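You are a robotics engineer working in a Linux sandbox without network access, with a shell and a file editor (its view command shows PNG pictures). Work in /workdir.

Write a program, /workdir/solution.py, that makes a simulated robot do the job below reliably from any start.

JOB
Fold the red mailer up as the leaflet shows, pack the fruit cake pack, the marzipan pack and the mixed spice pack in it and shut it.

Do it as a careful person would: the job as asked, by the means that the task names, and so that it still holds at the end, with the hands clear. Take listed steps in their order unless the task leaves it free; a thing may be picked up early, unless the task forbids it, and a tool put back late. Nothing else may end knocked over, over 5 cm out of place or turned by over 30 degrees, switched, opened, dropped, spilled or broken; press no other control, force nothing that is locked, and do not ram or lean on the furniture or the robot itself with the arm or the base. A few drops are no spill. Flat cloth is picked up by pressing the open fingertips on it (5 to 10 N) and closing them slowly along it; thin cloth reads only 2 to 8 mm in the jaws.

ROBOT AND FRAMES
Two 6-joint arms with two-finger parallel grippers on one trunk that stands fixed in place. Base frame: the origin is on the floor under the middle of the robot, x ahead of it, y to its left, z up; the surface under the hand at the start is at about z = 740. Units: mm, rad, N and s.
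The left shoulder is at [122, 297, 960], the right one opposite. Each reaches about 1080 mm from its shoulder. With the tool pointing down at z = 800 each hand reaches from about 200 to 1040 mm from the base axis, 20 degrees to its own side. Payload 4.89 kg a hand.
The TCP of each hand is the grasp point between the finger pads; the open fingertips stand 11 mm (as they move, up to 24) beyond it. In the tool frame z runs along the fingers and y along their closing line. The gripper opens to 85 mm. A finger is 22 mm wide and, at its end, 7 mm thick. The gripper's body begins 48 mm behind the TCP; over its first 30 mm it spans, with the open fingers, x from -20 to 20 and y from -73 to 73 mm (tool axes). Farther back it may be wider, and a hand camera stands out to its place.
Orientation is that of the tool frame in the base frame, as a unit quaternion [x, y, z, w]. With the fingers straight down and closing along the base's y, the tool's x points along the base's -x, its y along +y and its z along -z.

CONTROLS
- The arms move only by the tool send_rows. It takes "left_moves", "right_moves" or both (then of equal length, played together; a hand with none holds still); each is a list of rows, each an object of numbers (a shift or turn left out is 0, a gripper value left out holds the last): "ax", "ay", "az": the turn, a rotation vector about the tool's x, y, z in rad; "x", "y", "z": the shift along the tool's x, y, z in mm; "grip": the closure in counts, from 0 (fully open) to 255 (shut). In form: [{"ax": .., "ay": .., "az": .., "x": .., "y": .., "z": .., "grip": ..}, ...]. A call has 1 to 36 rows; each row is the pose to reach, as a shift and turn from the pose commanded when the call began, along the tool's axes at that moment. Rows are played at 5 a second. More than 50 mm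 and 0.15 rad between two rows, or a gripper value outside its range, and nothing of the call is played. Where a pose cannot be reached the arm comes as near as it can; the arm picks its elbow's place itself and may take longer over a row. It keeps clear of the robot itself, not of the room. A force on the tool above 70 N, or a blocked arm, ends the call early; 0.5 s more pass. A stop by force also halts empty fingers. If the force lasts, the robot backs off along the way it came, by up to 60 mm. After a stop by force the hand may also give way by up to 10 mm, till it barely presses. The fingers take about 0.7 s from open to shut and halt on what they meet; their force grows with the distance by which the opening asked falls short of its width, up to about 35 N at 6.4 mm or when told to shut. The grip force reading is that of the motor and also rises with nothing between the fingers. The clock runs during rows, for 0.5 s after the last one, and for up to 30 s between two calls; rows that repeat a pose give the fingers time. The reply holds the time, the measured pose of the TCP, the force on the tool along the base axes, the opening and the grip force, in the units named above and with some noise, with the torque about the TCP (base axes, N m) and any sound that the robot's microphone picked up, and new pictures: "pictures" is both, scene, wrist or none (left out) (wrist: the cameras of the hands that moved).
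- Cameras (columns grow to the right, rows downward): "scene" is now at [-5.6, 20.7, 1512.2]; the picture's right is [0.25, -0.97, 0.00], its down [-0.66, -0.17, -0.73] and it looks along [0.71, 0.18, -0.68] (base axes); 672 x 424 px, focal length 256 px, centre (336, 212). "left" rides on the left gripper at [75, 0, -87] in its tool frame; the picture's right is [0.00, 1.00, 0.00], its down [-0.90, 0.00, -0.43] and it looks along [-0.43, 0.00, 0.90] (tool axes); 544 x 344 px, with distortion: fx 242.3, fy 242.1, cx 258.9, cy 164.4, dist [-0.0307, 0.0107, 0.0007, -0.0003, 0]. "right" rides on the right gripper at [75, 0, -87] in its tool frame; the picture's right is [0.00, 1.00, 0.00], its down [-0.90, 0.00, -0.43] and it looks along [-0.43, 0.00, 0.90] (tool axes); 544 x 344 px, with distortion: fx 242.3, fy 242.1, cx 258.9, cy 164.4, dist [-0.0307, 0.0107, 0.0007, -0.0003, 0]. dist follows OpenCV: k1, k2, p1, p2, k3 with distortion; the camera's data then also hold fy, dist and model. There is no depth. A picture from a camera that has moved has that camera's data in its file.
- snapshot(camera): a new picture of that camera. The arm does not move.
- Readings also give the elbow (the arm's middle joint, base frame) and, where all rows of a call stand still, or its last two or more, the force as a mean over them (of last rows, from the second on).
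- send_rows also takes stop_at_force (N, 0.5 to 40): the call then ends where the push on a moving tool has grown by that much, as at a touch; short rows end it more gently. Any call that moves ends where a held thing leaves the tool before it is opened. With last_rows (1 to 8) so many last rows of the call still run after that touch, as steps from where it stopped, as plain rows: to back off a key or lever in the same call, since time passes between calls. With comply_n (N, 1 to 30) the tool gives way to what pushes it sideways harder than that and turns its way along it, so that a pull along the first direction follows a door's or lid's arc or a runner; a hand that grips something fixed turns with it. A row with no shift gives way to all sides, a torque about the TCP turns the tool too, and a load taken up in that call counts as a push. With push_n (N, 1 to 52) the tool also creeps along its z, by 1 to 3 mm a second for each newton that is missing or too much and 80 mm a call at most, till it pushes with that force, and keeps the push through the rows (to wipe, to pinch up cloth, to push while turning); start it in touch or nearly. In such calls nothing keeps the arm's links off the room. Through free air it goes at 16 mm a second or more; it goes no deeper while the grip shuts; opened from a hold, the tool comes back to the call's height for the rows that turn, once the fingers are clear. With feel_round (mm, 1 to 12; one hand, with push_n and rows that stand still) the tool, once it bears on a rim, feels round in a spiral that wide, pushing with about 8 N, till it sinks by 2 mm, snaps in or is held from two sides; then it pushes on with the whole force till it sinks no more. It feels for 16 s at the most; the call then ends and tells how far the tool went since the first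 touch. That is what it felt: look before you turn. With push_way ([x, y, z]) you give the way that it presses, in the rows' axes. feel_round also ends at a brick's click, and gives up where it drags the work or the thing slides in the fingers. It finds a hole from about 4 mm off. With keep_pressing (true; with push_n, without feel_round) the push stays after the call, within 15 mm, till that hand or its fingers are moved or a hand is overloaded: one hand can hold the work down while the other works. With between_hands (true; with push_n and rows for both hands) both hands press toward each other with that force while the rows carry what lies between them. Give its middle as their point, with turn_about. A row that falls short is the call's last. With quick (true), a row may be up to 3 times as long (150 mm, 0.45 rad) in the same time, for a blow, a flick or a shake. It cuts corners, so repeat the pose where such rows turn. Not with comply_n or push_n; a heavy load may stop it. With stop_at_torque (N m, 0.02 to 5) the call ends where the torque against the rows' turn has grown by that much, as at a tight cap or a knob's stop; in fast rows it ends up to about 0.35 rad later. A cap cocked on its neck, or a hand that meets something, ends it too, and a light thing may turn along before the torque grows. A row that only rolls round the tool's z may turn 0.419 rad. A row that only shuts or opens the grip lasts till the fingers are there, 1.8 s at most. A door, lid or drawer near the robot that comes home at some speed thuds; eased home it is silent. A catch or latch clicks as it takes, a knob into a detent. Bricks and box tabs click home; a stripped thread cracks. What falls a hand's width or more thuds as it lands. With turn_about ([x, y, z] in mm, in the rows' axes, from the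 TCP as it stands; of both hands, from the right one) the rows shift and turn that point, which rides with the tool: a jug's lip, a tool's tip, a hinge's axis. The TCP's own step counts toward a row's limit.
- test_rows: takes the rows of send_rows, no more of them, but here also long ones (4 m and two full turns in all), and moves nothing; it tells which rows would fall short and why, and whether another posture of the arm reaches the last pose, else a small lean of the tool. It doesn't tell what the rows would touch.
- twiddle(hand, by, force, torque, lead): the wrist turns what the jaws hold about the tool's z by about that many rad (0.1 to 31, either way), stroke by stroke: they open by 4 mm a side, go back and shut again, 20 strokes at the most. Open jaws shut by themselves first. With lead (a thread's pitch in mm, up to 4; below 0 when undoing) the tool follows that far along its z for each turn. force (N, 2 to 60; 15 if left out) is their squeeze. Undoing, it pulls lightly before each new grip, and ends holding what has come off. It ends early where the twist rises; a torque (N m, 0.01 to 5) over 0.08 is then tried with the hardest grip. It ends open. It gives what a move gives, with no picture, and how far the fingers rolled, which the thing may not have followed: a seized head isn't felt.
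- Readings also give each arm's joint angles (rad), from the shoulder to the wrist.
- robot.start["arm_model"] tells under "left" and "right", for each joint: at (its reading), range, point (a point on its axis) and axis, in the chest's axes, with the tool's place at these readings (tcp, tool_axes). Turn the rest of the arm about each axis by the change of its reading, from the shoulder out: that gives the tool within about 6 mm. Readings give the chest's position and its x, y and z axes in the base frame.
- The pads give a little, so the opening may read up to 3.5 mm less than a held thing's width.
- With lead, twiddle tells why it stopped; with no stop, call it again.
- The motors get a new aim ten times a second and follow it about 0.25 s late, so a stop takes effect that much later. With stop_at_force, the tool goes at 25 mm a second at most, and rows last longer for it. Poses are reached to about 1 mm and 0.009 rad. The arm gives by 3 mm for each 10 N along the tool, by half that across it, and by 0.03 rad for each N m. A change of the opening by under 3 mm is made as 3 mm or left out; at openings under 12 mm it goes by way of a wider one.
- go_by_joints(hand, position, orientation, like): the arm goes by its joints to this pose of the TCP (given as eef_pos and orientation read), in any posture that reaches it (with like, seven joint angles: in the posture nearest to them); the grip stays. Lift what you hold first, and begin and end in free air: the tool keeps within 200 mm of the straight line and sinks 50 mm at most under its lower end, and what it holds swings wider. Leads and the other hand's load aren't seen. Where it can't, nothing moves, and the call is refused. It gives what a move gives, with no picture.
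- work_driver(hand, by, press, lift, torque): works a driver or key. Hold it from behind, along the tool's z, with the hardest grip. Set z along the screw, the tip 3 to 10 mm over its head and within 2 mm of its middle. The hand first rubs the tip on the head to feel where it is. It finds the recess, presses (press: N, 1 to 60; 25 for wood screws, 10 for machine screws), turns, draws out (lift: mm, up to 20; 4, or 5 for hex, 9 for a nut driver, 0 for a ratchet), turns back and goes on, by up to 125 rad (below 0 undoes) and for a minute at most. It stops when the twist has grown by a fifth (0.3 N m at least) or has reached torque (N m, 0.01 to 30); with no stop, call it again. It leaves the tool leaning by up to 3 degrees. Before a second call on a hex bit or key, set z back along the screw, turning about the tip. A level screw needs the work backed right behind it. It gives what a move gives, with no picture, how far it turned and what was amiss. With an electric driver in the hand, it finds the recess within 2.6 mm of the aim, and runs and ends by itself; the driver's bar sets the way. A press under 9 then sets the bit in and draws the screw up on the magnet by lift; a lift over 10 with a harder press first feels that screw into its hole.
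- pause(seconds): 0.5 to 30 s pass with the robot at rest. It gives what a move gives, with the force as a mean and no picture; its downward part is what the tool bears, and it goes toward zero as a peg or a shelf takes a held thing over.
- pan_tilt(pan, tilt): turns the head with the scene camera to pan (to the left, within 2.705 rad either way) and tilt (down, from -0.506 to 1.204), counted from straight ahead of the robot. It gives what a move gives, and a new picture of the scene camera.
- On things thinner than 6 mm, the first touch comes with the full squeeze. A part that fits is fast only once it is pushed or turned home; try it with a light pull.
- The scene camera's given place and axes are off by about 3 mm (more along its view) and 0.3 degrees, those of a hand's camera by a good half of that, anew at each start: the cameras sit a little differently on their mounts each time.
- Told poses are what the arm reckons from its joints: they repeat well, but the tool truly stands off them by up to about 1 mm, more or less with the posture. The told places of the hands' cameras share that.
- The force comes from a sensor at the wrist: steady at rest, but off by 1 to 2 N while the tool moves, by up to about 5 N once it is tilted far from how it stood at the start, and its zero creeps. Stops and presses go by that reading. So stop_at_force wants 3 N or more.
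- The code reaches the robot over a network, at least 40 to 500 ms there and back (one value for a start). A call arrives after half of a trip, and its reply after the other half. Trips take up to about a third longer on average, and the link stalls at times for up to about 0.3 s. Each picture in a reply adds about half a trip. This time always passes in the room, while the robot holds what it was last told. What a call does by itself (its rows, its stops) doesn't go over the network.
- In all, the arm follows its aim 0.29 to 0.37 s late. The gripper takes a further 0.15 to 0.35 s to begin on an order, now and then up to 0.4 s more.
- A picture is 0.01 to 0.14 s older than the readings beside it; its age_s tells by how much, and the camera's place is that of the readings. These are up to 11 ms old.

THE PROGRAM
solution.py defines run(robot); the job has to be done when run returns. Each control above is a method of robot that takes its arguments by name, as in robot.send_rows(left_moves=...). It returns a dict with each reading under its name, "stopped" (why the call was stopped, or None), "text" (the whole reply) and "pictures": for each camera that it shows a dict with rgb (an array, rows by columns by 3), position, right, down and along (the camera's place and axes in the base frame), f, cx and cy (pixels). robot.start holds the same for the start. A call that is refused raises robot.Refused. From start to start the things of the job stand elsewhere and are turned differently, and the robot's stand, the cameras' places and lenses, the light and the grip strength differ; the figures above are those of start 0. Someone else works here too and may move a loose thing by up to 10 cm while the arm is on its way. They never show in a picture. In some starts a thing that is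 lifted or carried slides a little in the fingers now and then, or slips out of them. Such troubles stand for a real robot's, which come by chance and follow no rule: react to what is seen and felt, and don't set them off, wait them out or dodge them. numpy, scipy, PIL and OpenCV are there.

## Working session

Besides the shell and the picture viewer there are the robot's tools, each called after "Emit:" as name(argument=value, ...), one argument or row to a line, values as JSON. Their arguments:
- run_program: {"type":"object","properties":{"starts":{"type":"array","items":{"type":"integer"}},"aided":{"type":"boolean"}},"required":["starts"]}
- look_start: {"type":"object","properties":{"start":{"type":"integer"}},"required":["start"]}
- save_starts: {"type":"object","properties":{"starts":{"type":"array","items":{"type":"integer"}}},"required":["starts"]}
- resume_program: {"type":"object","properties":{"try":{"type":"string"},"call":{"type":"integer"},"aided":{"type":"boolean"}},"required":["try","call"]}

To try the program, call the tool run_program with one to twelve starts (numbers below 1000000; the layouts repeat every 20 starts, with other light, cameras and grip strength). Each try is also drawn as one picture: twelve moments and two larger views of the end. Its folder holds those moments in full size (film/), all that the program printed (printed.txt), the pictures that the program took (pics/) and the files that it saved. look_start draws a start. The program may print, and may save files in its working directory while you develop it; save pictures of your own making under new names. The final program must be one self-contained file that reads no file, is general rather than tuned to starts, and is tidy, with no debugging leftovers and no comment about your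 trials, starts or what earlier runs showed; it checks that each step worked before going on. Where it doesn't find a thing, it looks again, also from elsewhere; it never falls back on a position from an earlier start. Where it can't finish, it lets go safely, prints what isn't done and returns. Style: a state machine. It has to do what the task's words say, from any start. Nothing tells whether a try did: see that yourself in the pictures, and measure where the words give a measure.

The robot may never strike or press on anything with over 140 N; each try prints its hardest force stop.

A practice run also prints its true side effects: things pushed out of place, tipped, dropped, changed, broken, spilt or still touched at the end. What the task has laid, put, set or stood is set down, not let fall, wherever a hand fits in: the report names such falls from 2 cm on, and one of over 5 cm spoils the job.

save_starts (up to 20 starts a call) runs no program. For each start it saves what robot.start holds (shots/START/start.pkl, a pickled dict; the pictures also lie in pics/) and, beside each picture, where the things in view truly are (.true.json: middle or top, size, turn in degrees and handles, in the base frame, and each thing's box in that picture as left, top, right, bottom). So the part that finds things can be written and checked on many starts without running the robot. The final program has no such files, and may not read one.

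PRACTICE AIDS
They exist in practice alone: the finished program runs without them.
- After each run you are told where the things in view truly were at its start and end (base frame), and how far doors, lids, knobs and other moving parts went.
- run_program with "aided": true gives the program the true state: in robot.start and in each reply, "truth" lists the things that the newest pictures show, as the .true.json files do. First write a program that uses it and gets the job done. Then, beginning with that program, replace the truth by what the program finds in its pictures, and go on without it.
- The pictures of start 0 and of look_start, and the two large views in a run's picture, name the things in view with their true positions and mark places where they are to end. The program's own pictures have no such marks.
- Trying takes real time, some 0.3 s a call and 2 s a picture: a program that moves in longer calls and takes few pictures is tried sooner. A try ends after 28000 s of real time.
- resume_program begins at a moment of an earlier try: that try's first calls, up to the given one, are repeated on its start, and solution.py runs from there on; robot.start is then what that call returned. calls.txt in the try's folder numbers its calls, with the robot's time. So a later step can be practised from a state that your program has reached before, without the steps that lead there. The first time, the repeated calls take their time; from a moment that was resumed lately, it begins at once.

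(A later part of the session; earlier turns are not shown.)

```bash
cd /workdir; cat src/b_model.py; cat src/d_fold.py
```

```text
def mirrored(outline):
    return outline + [(-u, v) for u, v in outline[::-1]]


def blank_panels():
    """The flat mailer: for each panel its parent, a point on its crease, the crease's axis and its outline.

    u runs along the front wall to the right, v from the middle of the base towards the lid.
    """
    panels = {
        "base": (None, (0, 0), (1, 0), mirrored([(93.4, -58.9), (93.4, 58.9)])),
        "front wall": ("base", (0, -58.9), (-1, 0), mirrored([(90, -116.2), (90, -58.9)])),
        "back wall": ("base", (0, 58.9), (1, 0), mirrored([(90, 58.9), (90, 117)])),
        "lid": ("back wall", (0, 117), (1, 0), mirrored([(82, 117), (82, 231.6)])),
        "tuck flap": ("lid", (0, 231.6), (1, 0), mirrored([(76, 231.6), (76, 268), (71, 279), (60, 283.5)])),
    }
    right_half = {
        "front ear": ("front wall", [(90, -62), (143.5, -62), (143.5, -98.5), (119, -112), (90, -114.2)]),
        "back ear": ("back wall", [(90, 62), (143.5, 62), (143.5, 99), (119, 112.5), (90, 115)]),
        "outer wall": ("base", [(93.4, -60), (151.5, -60), (151.5, 60), (93.4, 60)]),
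        "wall top": ("outer wall", [(151.5, -56), (158.2, -56), (158.2, 56), (151.5, 56)]),
        "inner wall": ("wall top", [(158.2, -55.7), (212.7, -53), (212.7, 53), (158.2, 55.7)]),
        "lid wing": ("lid", [(82, 120), (94, 124), (108, 136), (120, 152), (129.5, 168), (129.5, 208), (82, 225)]),
    }
    for side, sign in (("right ", 1), ("left ", -1)):
        for name, (parent, outline) in right_half.items():
            panels[side + name] = (side + parent if parent in right_half else parent,
                                   (sign * outline[0][0], 0), (0, -sign), [(sign * u, v) for u, v in outline])
    return panels


PANELS = blank_panels()
CARD = 3.0
HALF_LENGTH, HALF_WIDTH, WALL_HEIGHT = 93.4, 58.9, 58.1


class Mailer:
    """The mailer's place on the table and how far each crease is folded, in degrees."""

    def __init__(self, centre, yaw, folds=None):
        self.centre, self.yaw = np.array(centre, float), yaw
        self.folds = dict.fromkeys(PANELS, 0.0) | (folds or {})
        self.axes = turn(UP, yaw)

    def placed(self, centre, yaw):
        return Mailer(centre, yaw, self.folds)

    def folded(self, folds):
        return Mailer(self.centre, self.yaw, self.folds | folds)

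    def at(self, u, v, height=0.0):
        return self.centre + self.axes @ vec(u, v, height)

    def way(self, u, v):
        return self.axes @ unit([u, v, 0.0])

    def frame(self, name):
        """Rotation and shift that take a panel from the flat blank to its place."""
        parent, point, axis, _ = PANELS[name]
        if parent is None:
            return self.axes, self.centre + UP * CARD / 2
        rotation, shift = self.frame(parent)
        point, fold = vec(*point, 0.0), turn([*axis, 0.0], self.folds[name])
        return rotation @ fold, shift + rotation @ (point - fold @ point)

    def point(self, name, u, v):
        rotation, shift = self.frame(name)
        return shift + rotation @ vec(u, v, 0.0)

    def outline(self, name):
        rotation, shift = self.frame(name)
        return np.array(PANELS[name][3]) @ rotation[:, :2].T + shift

    def touching(self, name, u, v, axes, gap=0.0):
        """Pose in which the shut fingertips touch the outside of a panel at that point of the blank."""
        outside = -self.frame(name)[0][:, 2]
        reach = FACE * abs(axes[:, 0] @ outside) + BACK * abs(axes[:, 1] @ outside)
        return Pose(self.point(name, u, v) + outside * (CARD / 2 + reach + gap), axes)


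CAKE, MARZIPAN, SPICE = "fruit cake pack", "marzipan pack", "mixed spice pack"
PACK_SIZES = {CAKE: (96.0, 44.0, 30.0), MARZIPAN: (72.0, 34.0, 18.0), SPICE: (56.0, 36.0, 20.0)}


class Pack:
    """A pack, with the middle of its underside and the bearing of its length."""

    def __init__(self, name, foot, yaw):
        self.name, self.foot, self.yaw = name, np.array(foot, float), yaw
        self.size = PACK_SIZES[name]
        self.radius = np.hypot(*self.size[:2]) / 2

    def corners(self):
        signs = np.array([(u, v, w) for w in (0, 1) for u, v in ((1, 1), (1, -1), (-1, -1), (-1, 1))])
        return self.foot + (signs * self.size * vec(0.5, 0.5, 1.0)) @ turn(UP, self.yaw).T


FRONT_FACING = -79.0    # the mailer's yaw at which both arms get at it alike


def own_side(hand):
    return heading(FRONT_FACING) * side_of(hand)


def leaning(way, tilt):
    """Tool axes that lean out that way, with the camera on the upper side."""
    return tool(-way, way, tilt)


def arc(length, out, angle):
    return length * (out * np.cos(np.radians(angle)) + UP * np.sin(np.radians(angle)))


class Folder:
    """The moves that fold the mailer."""

    def ready(self, hand):
        home = unit((self.rig.arm[hand].foot - self.box.centre) * vec(1, 1, 0))
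        for share in np.linspace(0.0, 1.0, 6):
            out = unit(own_side(hand) * (1 - share) + home * share)
            pose = Pose(self.box.centre + out * 210 + UP * 220, leaning(out, 40), SHUT)
            if self.rig.arm[hand].reaches(pose, 0.6):
                break
        return pose

    def stand_back(self, *hands):
        self.rig.play({hand: self.rig.route(hand, self.ready(hand), self.box.centre[2] + 200) for hand in hands})

    def holding(self, hand, box, u, v, tilt=40.0):
        for swing in (0, 15, 30):
            out = turn(UP, -swing * side_of(hand)) @ own_side(hand)
            pose = Pose(box.at(u, v, CARD + FACE * np.sin(np.radians(tilt))), leaning(out, tilt), SHUT)
            if self.rig.arm[hand].reaches(pose, 0.5):
                return pose
        return None

    def hold(self, hand, pose, force, steeper=0.0):
        """Presses the base of the mailer to the table, coming in more steeply and leaning over once it presses."""
        rig, edge, axis = self.rig, pose.tip - FACE * pose.axes[:, 0], pose.axes[:, 1]
        first = pose.turned(edge, axis, -steeper)
        rig.reach(hand, first.backed(130).moved(UP * 20), first.moved(UP * 20), first.moved(UP * 4))
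        rig.push(hand, -UP, force, keep_pressing=not steeper, dwell=1)
        if steeper:
            now = rig.aim[hand]
            edge = now.tip - FACE * now.axes[:, 0]
            rig.push(hand, -UP, force, *[now.turned(edge, axis, angle) for angle in np.linspace(0, steeper, 9)[1:]],
                     keep_pressing=True, dwell=1)

    def let_go(self, hand):
        self.rig.reach(hand, self.rig.aim[hand].moved(UP * 35), step=20)
        self.rig.reach(hand, self.rig.aim[hand].backed(130))

    def upright(self, hand, point, out):
        """Fingers straight down with a flat side towards a flap's edge, the camera outwards if the wrist allows it."""
        for camera in (out, -out):
            if self.rig.arm[hand].reaches(Pose(point, tool(camera))):
                return tool(camera)
        return None

    def prise(self, hand, hinge, out, length, axes, force):
        """Lifts a flat flap by the friction on its edge until its crease takes a set, and comes down before the edge."""
        rig = self.rig
        start = Pose(hinge + out * (length + FACE + 6), axes, SHUT)
        rig.reach(hand, *rig.route(hand, start.moved(UP * 15), hinge[2] + 120), start.moved(UP * 3))
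        rig.push(hand, -UP, 5, dwell=3)

        start = rig.aim[hand].moved(UP * 0.6)
        rig.move(hand, start)
        rig.push(hand, -out, force, dwell=8)

        for low, high in ((0, 12), (12, 32), (32, 54)):
            now = rig.aim[hand].moved(-arc(length, out, low))
            rig.push(hand, -arc(1.0, out, low * 1.4), force,
                     *[now.moved(arc(length, out, angle)) for angle in np.linspace(low, high, 7)[1:]])
            pass
        rig.reach(hand, Pose((*start.tip[:2], rig.aim[hand].tip[2]), axes).moved(out * 8), start.moved(UP * 12 + out * 8))

    def wall_worker(self, box, v):
        return "right" if box.way(0, v) @ own_side("right") > 0 else "left"

    def fold_front_wall(self):
        rig, box = self.rig, self.box
        hand = self.wall_worker(box, -1)
        out = box.way(0, -1)
        side = box.way(1, 0) @ own_side(hand)
        sign = 1.0 if side > 0 else -1.0
        axes = self.upright(hand, box.at(0, -135), out)
        self.hold(other(hand), self.holding(other(hand), box, -22 * sign, 30, 45), 35)
        self.prise(hand, box.at(-22 * sign, -HALF_WIDTH), out, 57.3, axes, 16)
        self.note("set")
        hinge = box.at(40 * side, -HALF_WIDTH)
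        line = [(66, 3), (54, 3), (47, 14), (38, 24), (20, 34), (0, 38)]
        path = [Pose(hinge + out * (ahead + FACE) + UP * height, axes) for ahead, height in line]
        bend = [box.folded({"front wall": angle}).point("front wall", 40 * side, -HALF_WIDTH - 44) for angle in (105, 122, 140, 158)]
        path += [Pose(point + out * (FACE + 1) + UP, axes) for point in bend]
        rig.move(hand, *path, step=15)
        rig.wait(4.0)
        self.note("over")
        rig.move(hand, *path[-2:-7:-1], path[-6].moved(out * 15 + UP * 60))
        self.let_go(other(hand))

    def carry(self, hand, centre, yaw):
        """Takes the mailer by its front wall and sets it down elsewhere, turned. The fingers stay shut on the wall."""
        rig, box = self.rig, self.box
        turning = wrap(yaw - box.yaw)
        stages = [box.placed(centre, box.yaw + turning * k / 8) for k in range(9)]

        def pinch(stage, sign, tilt=0.0, lift=0.0):
            pose = Pose(stage.at(0, -HALF_WIDTH, 18), tool(stage.way(sign, 0)))
            return pose.turned(stage.at(0, -HALF_WIDTH), stage.way(1, 0), tilt).moved(UP * lift)

        for sign in (1, -1):
            path = ([pinch(box, sign), pinch(box, sign, 0, 1), pinch(stages[0], sign, 0, 1)]
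                    + [pinch(stage, sign, 24, 9) for stage in stages] + [pinch(stages[-1], sign, 8, 3), pinch(stages[-1], sign)])
            rolls = [rig.arm[hand].solve(pose) for pose in path]
            if all(rig.arm[hand].reaches(pose) for pose in path) and np.abs(np.diff(np.array(rolls)[:, -1])).max() < 2:
                break
        else:
            return False
        above = path[0].moved(box.way(0, -1) * 4).gripping(counts(45))
        rig.reach(hand, *rig.route(hand, above.moved(UP * 70), box.centre[2] + 240))
        rig.move(hand, above.moved(UP * 20), path[0])
        rig.move(hand, path[0].gripping(SHUT), dwell=4)
        rig.move(hand, *path[1:4], step=25, swing=0.11)
        rig.move(hand, *path[4:], step=25, swing=0.11)
        self.box = stages[-1]
        return True

    def leave_front_wall(self, hand):
        rig = self.rig
        away = rig.aim[hand].moved(self.box.way(0, -1) * 4).gripping(counts(40))
        rig.move(hand, rig.aim[hand].gripping(counts(40)), away, away, away.moved(UP * 80), loose=True)

    def crease_back_wall(self, hand):
        """Pins the back wall while the other hand, which has the front wall, lifts the base against it."""
        rig, box, lifter = self.rig, self.box, other(hand)
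        out, across = box.way(0, 1), box.way(1, 0)
        front, back = (box.at(0, v, CARD / 2) for v in (-HALF_WIDTH, HALF_WIDTH))
        pin = Pose(box.at(0, 104, CARD + FACE * np.sin(np.radians(50))), tool(out, out, 50), SHUT)
        rig.reach(hand, *rig.route(hand, pin.backed(130).moved(UP * 20), box.centre[2] + 150))
        self.hold(hand, pin, 30)
        start = rig.aim[lifter]
        path = [start.turned(front, across, angle * 0.65).turned(back, across, -angle) for angle in range(0, 85, 7)]
        self.fine(lifter, path, step=20)
        rig.wait(4.0)
        self.note("lifted")
        rig.move(lifter, *path[-2:6:-1], step=25)
        self.let_go(hand)
        rig.reach(hand, rig.aim[hand].moved(out * 110))
        rig.move(lifter, *path[6::-1], step=25)
        self.note("set down")
        self.leave_front_wall(lifter)

    def fold_back_wall(self, hand):
        """Presses the back wall over from behind, beginning at the lid."""
        rig, box = self.rig, self.box
        out = box.way(0, 1)
        self.hold(other(hand), self.holding(other(hand), box, 0, -3, 31), 35)
        axes = tool(out, out, 50)
        path = [box.folded({"back wall": angle, "lid": 0.0}).touching("back wall", 0, HALF_WIDTH + radius, axes)
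                for angle, radius in BACK_PATH]
        rig.reach(hand, Pose(box.at(0, 290, 70), axes))
        self.fine(hand, path, step=12)
        rig.wait(4.0)
        self.note("over")
        rig.reach(hand, *path[-2:-6:-1], path[-5].moved(out * 45), path[-5].moved(out * 150 + UP * 40), step=25)
        self.let_go(other(hand))

    def fold_ear(self, hand, end):
        """Folds an ear well past square, so that it springs back to square."""
        rig, box, side = self.rig, self.box, side_of(hand)
        ear, wall, sign = f"{hand} {end} ear", f"{end} wall", 1.0 if end == "back" else -1.0
        rest = box.folds[wall]
        path = []
        for angle, wall_angle, tilt, swing in EAR_PATH:
            axes = leaning(turn(UP, -swing * side * (end == "back")) @ box.way(side, 0), tilt)
            bent = box.folded({ear: angle, wall: rest + wall_angle})
            path.append(bent.touching(ear, side * 131, sign * (HALF_WIDTH + 22), axes))
        outside = path[0].moved(box.way(0, sign) * 34 - box.way(side, 0) * 6)
        rig.reach(hand, outside.moved(box.way(side, 0) * 60 + UP * 70), outside.moved(box.way(side, 0) * 25), outside)
        self.fine(hand, path, step=15)
        rig.wait(4.0)
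        rig.move(hand, *path[-2:2:-1], path[3].moved(box.way(side, 0) * 50 + UP * 20), step=25)

    def raise_side(self, hand):
        """Stands an outer wall up against the ears."""
        rig, box, side = self.rig, self.box, side_of(hand)
        out, hinge = box.way(side, 0), box.at(side * HALF_LENGTH, 0)
        self.prise(hand, hinge + out * WALL_HEIGHT, out, 61.2, tool(-out), 11)
        self.note("set")
        self.raise_side2(hand)

    def raise_side2(self, hand):
        rig, box, side = self.rig, self.box, side_of(hand)
        out, hinge = box.way(side, 0), box.at(side * HALF_LENGTH, 0, CARD / 2)
        axes = leaning(out, 45)
        path = [Pose(hinge + out * ahead + UP * 8, axes) for ahead in (140, 89)]
        path += [Pose(hinge + arc(82, out, angle) - axes[:, 0] * FACE, axes) for angle in range(24, 106, 9)]
        rig.reach(hand, path[0])
        self.fine(hand, path[1:], step=9)
        rig.wait(2.0)
        rig.move(hand, *path[-2:-6:-1], path[-5].moved(out * 35), path[-5].moved(out * 70 + UP * 60), step=25)

    def square_walls(self, hand):
        """Bears on both ears of one side and draws them together, which stands the front and back walls up."""
        rig, box, side = self.rig, self.box, side_of(hand)
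        pose = Pose(box.at(side * 88, 0, 66 - draw_back(80)), tool(box.way(-side, 0)), counts(80))
        rig.reach(hand, *rig.route(hand, pose.moved(UP * 25), box.centre[2] + 200))
        rig.reach(hand, pose.moved(UP * 4), pose, dwell=2, loose=True)
        rig.push(hand, -UP, 10, dwell=2, loose=True)
        rig.push(hand, -UP, 18, rig.aim[hand].gripping(counts(66)), dwell=2, keep_pressing=True, loose=True)
        self.note(f"drawn {rig.width(hand)} {rig.measured(hand).tip[2]:.1f}")

    def straddle(self, hand, inner, outer, height, v=20.0):
        """Pose, leaning to the front, with the pads that far from the middle and their low corners that high."""
        box, opening = self.box, outer - inner
        axes = tool(box.way(0, -1), box.way(0, -1), 40)
        corner = box.at(side_of(hand) * (inner + outer) / 2, v, height)
        return Pose(corner - FACE * axes[:, 0] + axes[:, 2] * draw_back(opening), axes, counts(opening))

    def roll_side(self, hand):
        """Rolls an inner wall over the ears with one finger while the other comes down outside the outer wall."""
        rig, box, clicks = self.rig, self.box, self.rig.clicks
        path = [self.straddle(hand, *stage) for stage in ROLL_PATH]
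        rig.reach(hand, *rig.route(hand, path[0], box.centre[2] + 170))
        rig.move(hand, *path[1:4], step=12, loose=True)
        self.fine(hand, path[4:], step=5, loose=True)
        pinch = self.straddle(hand, 86.5, 93.5, 18)
        self.note("rolled")
        for _ in range(3):
            rig.move(hand, pinch.gripping(SHUT), dwell=7, loose=True)
            self.note(f"pinched {rig.width(hand)}")
            rig.move(hand, *[pinch.gripping(counts(14))] * 2, pinch, dwell=3, loose=True)
            for _ in range(4):
                rig.push(hand, -UP, 52, dwell=6, loose=True)
                self.note(f"pressed {rig.width(hand)} {rig.measured(hand).tip[2]:.1f}")
                if rig.clicks > clicks:
                    rig.push(hand, -UP, 15, rig.aim[hand].gripping(SHUT), keep_pressing=True, dwell=3, loose=True)
                    return True
        return False

    def release(self, hand, opening):
        rig = self.rig
        rig.move(hand, rig.aim[hand].moved(UP * 2).gripping(counts(opening)), dwell=3, loose=True)
        rig.reach(hand, rig.measured(hand).backed(30).moved(UP * 70), loose=True)


BACK_PATH = ((26, 180), (48, 172), (62, 150), (74, 105), (86, 60), (98, 46), (112, 46), (126, 46), (140, 46), (153, 46))
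ROLL_PATH = ((180, 240, 86), (135, 195, 96), (100, 160, 102), (86, 146, 100), (70, 130, 90), (58, 118, 77), (52, 112, 63),
             (53, 110, 50), (57, 103, 39), (64, 98, 29), (72, 97, 22), (78, 96, 19))
EAR_PATH = ((0, 0, 45, 0), (25, 5, 45, 0), (50, 8, 45, 0), (75, 8, 42, 5), (100, 4, 38, 10), (120, -3, 34, 15),
            (140, -7, 30, 20), (158, -9, 28, 22))
```

```bash
cd /workdir; cat src/e_pack.py; cat src/f_lid.py; cat dev/dbg.py; cat dev/loc.py dev/mk.sh dev/f.sh dev/t6.py; for f in e16 e25 e26 e28; do echo "#### $f"; cat dev/$f.py; done
```

```text
class Grasp:
    """A way to hold a pack: where the camera points seen from its length, the tilt towards the camera, the height."""

    def __init__(self, camera, tilt, height):
        self.camera, self.tilt, self.height = camera, tilt, height

    def span(self, pack):
        return pack.size[1] if self.camera % 180 == 0 else pack.size[0]

    def pose(self, pack):
        """The pose in which the fingertips, which draw back as they open, stand beside the pack."""
        camera = heading(pack.yaw + self.camera)
        axes = tool(camera, camera, self.tilt)
        height = self.height + FACE * abs(np.sin(np.radians(self.tilt)))
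        tips = pack.foot + UP * height - camera * np.tan(np.radians(self.tilt)) * (pack.size[2] - height) / 2
        return Pose(tips + axes[:, 2] * draw_back(self.span(pack)), axes)


def draw_back(width):
    """How far the fingertips stand behind their shut place at this opening."""
    return 57.2 - np.sqrt(57.5 ** 2 - (width / 2 - 5.5) ** 2)


class Packer:
    """The moves that handle the packs."""

    def take(self, hand, pack, grasp):
        rig, pose, span = self.rig, grasp.pose(pack), grasp.span(pack)
        pose = pose.gripping(counts(span + 30))
        rig.move(hand, *rig.route(hand, pose.moved(UP * 60), pack.foot[2] + 150), pose.moved(UP * 25))
        rig.move(hand, pose, step=15)
        rig.move(hand, pose.gripping(counts(span - 3.5)), dwell=4)
        self.note(f"took {rig.width(hand)}")

    def put(self, hand, pack, grasp, height):
        rig, pose, span = self.rig, grasp.pose(pack), grasp.span(pack)
        rig.move(hand, *rig.route(hand, pose.moved(UP * 12), pose.tip[2] + height), step=30)
        rig.move(hand, pose.moved(UP * 0.5), step=6)
        rig.move(hand, pose.gripping(counts(span + 7)), dwell=3)
        rig.move(hand, pose.moved(UP * 90))


class Closer:
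    """The moves that shut the mailer."""

    def steady(self, hand):
        """Presses on the front end of a side wall, clear of the lid's way."""
        rig, box, side = self.rig, self.box, side_of(hand)
        out = box.way(side, 0)
        axes = turn(box.way(1, 0), 25) @ tool(out, out, 12)
        pose = Pose(box.at(side * 97, -25, WALL_HEIGHT + 5), axes, SHUT)
        rig.reach(hand, *rig.route(hand, pose.backed(60), box.centre[2] + 200), pose.moved(UP * 5))
        rig.push(hand, -UP, 32, keep_pressing=True, dwell=1)

    def hold_lid(self, hand):
        """Pinches the lid and the tuck flap together from above, and leans them a little forwards."""
        rig, box, side = self.rig, self.box, side_of(hand)
        upright = 90 - box.folds["back wall"]

        def pinch(lid):
            axes = turn(box.way(1, 0), lid - upright) @ tool(box.way(side, 0))
            return Pose(box.folded({"lid": lid}).point("lid", -side * 35, 219), axes, SHUT)

        rest = box.folds["lid"]
        first = next(lid for lid in np.arange(rest, 40, 2.0) if rig.arm[hand].reaches(pinch(lid).backed(85), 0.45))
        wide = Pose(box.point("lid", -side * 35, 219), pinch(first).axes, counts(60))
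        wide = wide.moved(box.way(0, 1) * (first - rest) * 0.7)
        rig.reach(hand, *rig.route(hand, wide.backed(85), box.centre[2] + 250))
        rig.move(hand, wide, step=20)
        rig.move(hand, wide.towards(pinch(first), 0.5).gripping(counts(24)), pinch(first).gripping(counts(14)),
                 pinch(first), dwell=4, loose=True)
        self.note(f"pinched {first - rest}")
        if rest < -5:
            rig.move(hand, *[pinch(lid) for lid in np.linspace(first, 46, 8)[1:]], dwell=10, swing=0.09, loose=True)
            self.note("forward")
            rig.move(hand, pinch(34), pinch(22), swing=0.09, loose=True)
        rig.move(hand, pinch(upright + 10), swing=0.09, loose=True)
        self.box = box.folded({"lid": upright + 10})

    def leave_lid(self, hand):
        wide = self.rig.aim[hand].gripping(counts(50))
        self.rig.reach(hand, wide, wide, wide, wide.backed(90), step=25, loose=True)

    def fold_wing(self, hand):
        """Pushes a wing of the lid well past square, so that it springs back nearly to square."""
        rig, box, side = self.rig, self.box, side_of(hand)
        wing, out, ahead = f"{hand} lid wing", box.way(side, 0), box.way(0, -1)
        path = []
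        for angle in np.linspace(0, 154, 9):
            swing = turn(UP, -side * max(0.0, angle - 80) / 4)
            axes = swing @ tool(ahead, out, 55)
            path.append(box.folded({wing: angle}).touching(wing, side * 118, 180, axes))
        behind = path[0].moved(-ahead * 22)
        rig.reach(hand, *rig.route(hand, behind.backed(70), box.centre[2] + 180))
        rig.move(hand, behind, step=25)
        self.fine(hand, path, step=12)
        rig.wait(4.0)
        self.note("over")
        rig.reach(hand, *path[-2:2:-1], path[3].moved(out * 70 + UP * 20), step=25)

    def fold_tuck(self, hand):
        """Slips the fingers over the tuck flap and swings it forwards."""
        rig, box, side = self.rig, self.box, side_of(hand)
        rest, path = box.folds["lid"], []
        for pitch in np.linspace(0, 88, 10):
            lid = rest + (-30 - rest) * pitch / 88
            stage = box.folded({"lid": lid, "tuck flap": pitch - lid + 90 - box.folds["back wall"]})
            axes = turn(box.way(1, 0), pitch) @ tool(box.way(side, 0))
            path.append(Pose(stage.point("tuck flap", side * 20, 250), axes, counts(6)))
        wide = path[0].gripping(counts(60))
        rig.reach(hand, *rig.route(hand, wide.moved(UP * 60), box.centre[2] + 270))
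        rig.move(hand, wide, step=25)
        rig.move(hand, *[path[0].gripping(counts(14))] * 3, path[0], dwell=3, loose=True)
        self.fine(hand, path[1:], step=20, swing=0.11, loose=True)
        rig.wait(4.0)
        self.note("over")
        rig.move(hand, *path[-2:4:-1], loose=True)
        wide = path[5].gripping(counts(40))
        rig.reach(hand, wide, wide, wide, wide.backed(70), loose=True)

    def astride(self, hand, rear, front):
        """Pose with the fingertips at two points, one before the other."""
        y = unit(front - rear)
        x = self.box.way(side_of(hand), 0)
        z = np.cross(x, y)
        z *= -np.sign(z[2])
        opening = np.linalg.norm(front - rear)
        return Pose((rear + front) / 2 + z * draw_back(opening), np.column_stack([x, np.cross(z, x), z]), counts(opening))

    def close_lid(self, hand):
        """Brings the lid down with one finger while the other steers the tuck flap in behind the front wall."""
        rig, box, u = self.rig, self.box, side_of(hand) * 15
        rest, ahead = box.folds["tuck flap"], box.way(0, -1)

        def outside(lid, name, v, gap=0.0, tuck=0.0):
            stage = box.folded({"lid": lid, "tuck flap": tuck})
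            return stage.point(name, u, v) - stage.frame(name)[0][:, 2] * (CARD / 2 + gap)

        def wide(lid, rise):
            rear = outside(lid, "lid", 215)
            return self.astride(hand, rear, rear + arc(80, ahead, rise))

        path = [wide(*stage) for stage in ((box.folds["lid"] - 12, 0), (8, 5), (20, 22), (30, 30))]
        for lid, tuck, gap in ((40, rest, 12), (47, rest + 4, 1), (50, 80, 0), (52, 97, 0), (55, 113, 0), (62, 113, 0), (68, 110, 0)):
            path.append(self.astride(hand, outside(lid, "lid", 210, 1), outside(lid, "tuck flap", 265, gap, tuck)))
        rig.reach(hand, *rig.route(hand, path[0].moved(UP * 60), box.centre[2] + 260))
        self.fine(hand, path, step=12, swing=0.1, loose=True)
        self.note("in")
        last = wide(76, 5)
        rig.move(hand, last, last, step=6, loose=True)
        self.note("deeper")
        rig.reach(hand, last.moved(UP * 50), loose=True)

    def press_lid(self, hand):
        rig, box = self.rig, self.box
        pose = Pose(box.at(0, -38, WALL_HEIGHT + 10), tool(box.way(side_of(hand), 0)), SHUT)
        rig.reach(hand, *[pose.moved(UP * 70)] * 3)
        rig.move(hand, pose, step=8)
        rig.push(hand, -UP, 16, dwell=8)
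        self.note("pressed")
        rig.reach(hand, pose.moved(UP * 90))


class Dev(Folder,Packer,Closer):
    def __init__(s,robot):
        s.rig=Rig(robot); s.robot=robot; s.box=Mailer((0,0,740),0); s.packs={}; s.see(); np.set_printoptions(precision=1,suppress=True)
    def truth(s): return {t['name']:t for t in s.rig.reply['truth']}
    def see(s):
        T=s.truth()
        if 'red mailer' in T:
            m=T['red mailer']; s.box=s.box.placed(vec(*m['centre'][:2],740),m['yaw'])
        s.box=s.box.folded({k[11:]:t['now'] for k,t in T.items() if 'now' in t and 'mailer' in k})
        for n in PACK_SIZES:
            if n in T: s.packs[n]=Pack(n,vec(*T[n]['centre'])-UP*PACK_SIZES[n][2]/2,T[n]['yaw'])
    def park(s,name,x,y):
        for k in range(2):
            p=s.packs[name]
            g=min((Grasp(c,0,5) for c in(0,180)),key=lambda g:np.cos(np.radians(p.yaw+g.camera)))
            s.rig.move('left',*s.rig.route('left',g.pose(p).moved(UP*(150-60*k)),900)); s.see()
        p=s.packs[name]; s.take('left',p,g); s.put('left',Pack(name,(x,y,740),180-g.camera),g,35); s.see()
    def note(s,tag):
        if type(s.robot).__name__=='Sim': return s.robot.note(tag)
        r=s.rig.reply; T=s.truth(); m=T.get('red mailer',{})
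        an=' '.join(f"{k[11:].replace('left ','L').replace('right ','R').replace(' wall','').replace('wall ','').replace(' ','').replace('ontear','e').replace('ackear','e')}={t['now']:.0f}" for k,t in sorted(T.items()) if abs(t.get('now',0)-s.last.get(k,0))>1.5 and 'now' in t and not s.last.update({k:t['now']}))
        ex=[l[:110] for l in r['text'].split('\n') if not l.startswith(('left_','right_','chest','head','time_s','left joints','right joints','stops so'))]
        pl=f"{[round(x) for x in m.get('centre',[])]} {m.get('yaw')} {m.get('tilt') or ''}"; pl,s.pl=('' if pl==getattr(s,'pl','') else pl),pl
        print(f"[{tag}] {r['time_s']:.0f}",pl,an,'F',s.rig.force('left').round().astype(int),s.rig.force('right').round().astype(int),ex or '')
    FINE=False; last={}
    def fine(s,hand,path,**kw):
        if not s.FINE: return s.rig.move(hand,*path,**kw)
        for i,p in enumerate(path): s.rig.move(hand,p,**kw); s.note(f'.{i}')
import sys,time,glob; sys.path.insert(0,'/workdir/dev')
from sim import Sim
for _f in sorted(glob.glob('/workdir/src/*.py'))+['/workdir/dev/dbg.py']: exec(compile(open(_f).read(),_f,'exec'))
#!/bin/bash
# mk.sh file... : solution.py = sources + dev hooks + the given dev files
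cd /workdir; cat src/*.py dev/dbg.py "$@" > solution.py
sed 's/[LR]\(frontear\|backear\|outer\|top\|inner\)=[0-9]* //g; s/{.left.: 0.0, .right.: 0.0}//' | cut -c1-280
exec(open('dev/loc.py').read())
rest={'front wall':90,'back wall':91,'lid':-26}
for h in HANDS: rest|={h+' front ear':90,h+' back ear':90,h+' outer wall':90,h+' inner wall':90,h+' wall top':90}
s=Sim(9,(690,160),-79,rest=rest); j=Dev(s); j.stand_back('left','right'); j.see(); j.note('a'); s.frames=[]
for h in HANDS:
    j.hold_lid(h); j.fold_wing(other(h)); j.note('x'); j.leave_lid(h); j.stand_back('left','right'); j.see(); j.note('free')
j.steady('right'); j.see(); j.fold_tuck('left'); j.note('x'); j.see()
s.save('/tmp/lid.pkl')
j.close_lid('left'); j.note('x'); j.let_go('right'); j.press_lid('left'); j.note('end')
s.sheet('v1.png',[(0,1,-.3),(1,0,-.1)],cols=5,last=15,scale=.55,W=300,H=200,centre=(0,0,130))
#### e16
def run(robot):
    j=Dev(robot); rig=j.rig
    j.fold_front_wall(); rig.move('right',Pose((520,-250,1000),leaning(vec(0,-1,0),30))); j.see(); j.note('front')
    if j.box.folds['front wall']<70: return
    W=vec(690,160,740)
    print(j.carry('left',W,165)); j.see(); j.stand_back('left','right'); j.see(); j.note('moved')
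    j.fold_back_wall('right'); j.see(); j.stand_back('right'); j.see(); j.note('back')
    if j.box.folds['back wall']<70: return
    print(j.carry('left',W,FRONT_FACING)); j.see(); j.stand_back('left','right'); j.see(); j.note('moved')
#### e25
def run(robot):
    j=Dev(robot); rig=j.rig; W=vec(690,160,740)
    j.box=j.box.placed(W,165); j.stand_back('left'); j.see(); j.note('0')
    j.carry('left',W,165); j.see(); j.crease_back_wall('right'); j.see(); j.note('creased')
    if j.box.folds['back wall']<30: return
    j.fold_back_wall('right'); j.see(); j.stand_back('right'); j.see(); j.note('back')
    if j.box.folds['back wall']<70: return
    print(j.carry('left',W,FRONT_FACING)); j.leave_front_wall('left'); j.see(); j.stand_back('left','right'); j.see(); j.note('moved')
    j.hold('left',j.holding('left',j.box,-22,-3),20)
    j.fold_ear('right','back'); j.see(); j.fold_ear('right','front'); j.let_go('left')
    j.hold('right',j.holding('right',j.box,22,-3,35),25); j.see()
    j.fold_ear('left','back'); j.fold_ear('left','front'); j.see(); j.note('ears')
    j.raise_side('left'); j.let_go('right'); j.see()
    j.hold('left',j.holding('left',j.box,-22,-3,35),25)
    j.raise_side('right'); j.note('x'); j.see()
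    j.let_go('left'); j.see(); j.note('free')
    j.hold_by_ear('left'); j.pull_ear('left'); j.see(); j.tap_front_wall('right'); j.see(); j.note('tapped')
    j.roll_side('right'); j.note('x')
    j.release('left',28); j.see(); j.note('rel')
    j.roll_side('left'); j.note('x'); j.release('left',36); j.release('right',36)
    j.stand_back('left','right'); j.note('x')
    rig.play({h:[rig.aim[h]] for h in HANDS},pictures='both')
#### e26
def run(robot):
    j=Dev(robot); rig=j.rig; j.see(); j.note('free')
    j.square_walls('left'); j.see()
    j.roll_side('right'); j.note('x')
    rig.reach('left',rig.aim['left'].moved(UP*80)); j.see(); j.note('rel')
    j.roll_side('left'); j.note('x'); j.release('left',50); j.release('right',50)
    j.stand_back('left','right'); j.note('x')
    rig.play({h:[rig.aim[h]] for h in HANDS},pictures='both')
#### e28
def run(robot):
    j=Dev(robot); rig=j.rig; j.see()
    rig.push('right', -UP, 15, rig.aim['right'].gripping(SHUT), keep_pressing=True, dwell=3, loose=True)
    rig.reach('left',rig.aim['left'].moved(UP*80),loose=True); j.see(); j.note('rel')
    print(j.roll_side('left')); j.note('x'); j.release('left',36); j.release('right',36); j.note('x')
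    j.stand_back('left','right'); j.note('x')
    rig.play({h:[rig.aim[h]] for h in HANDS},pictures='both')
```

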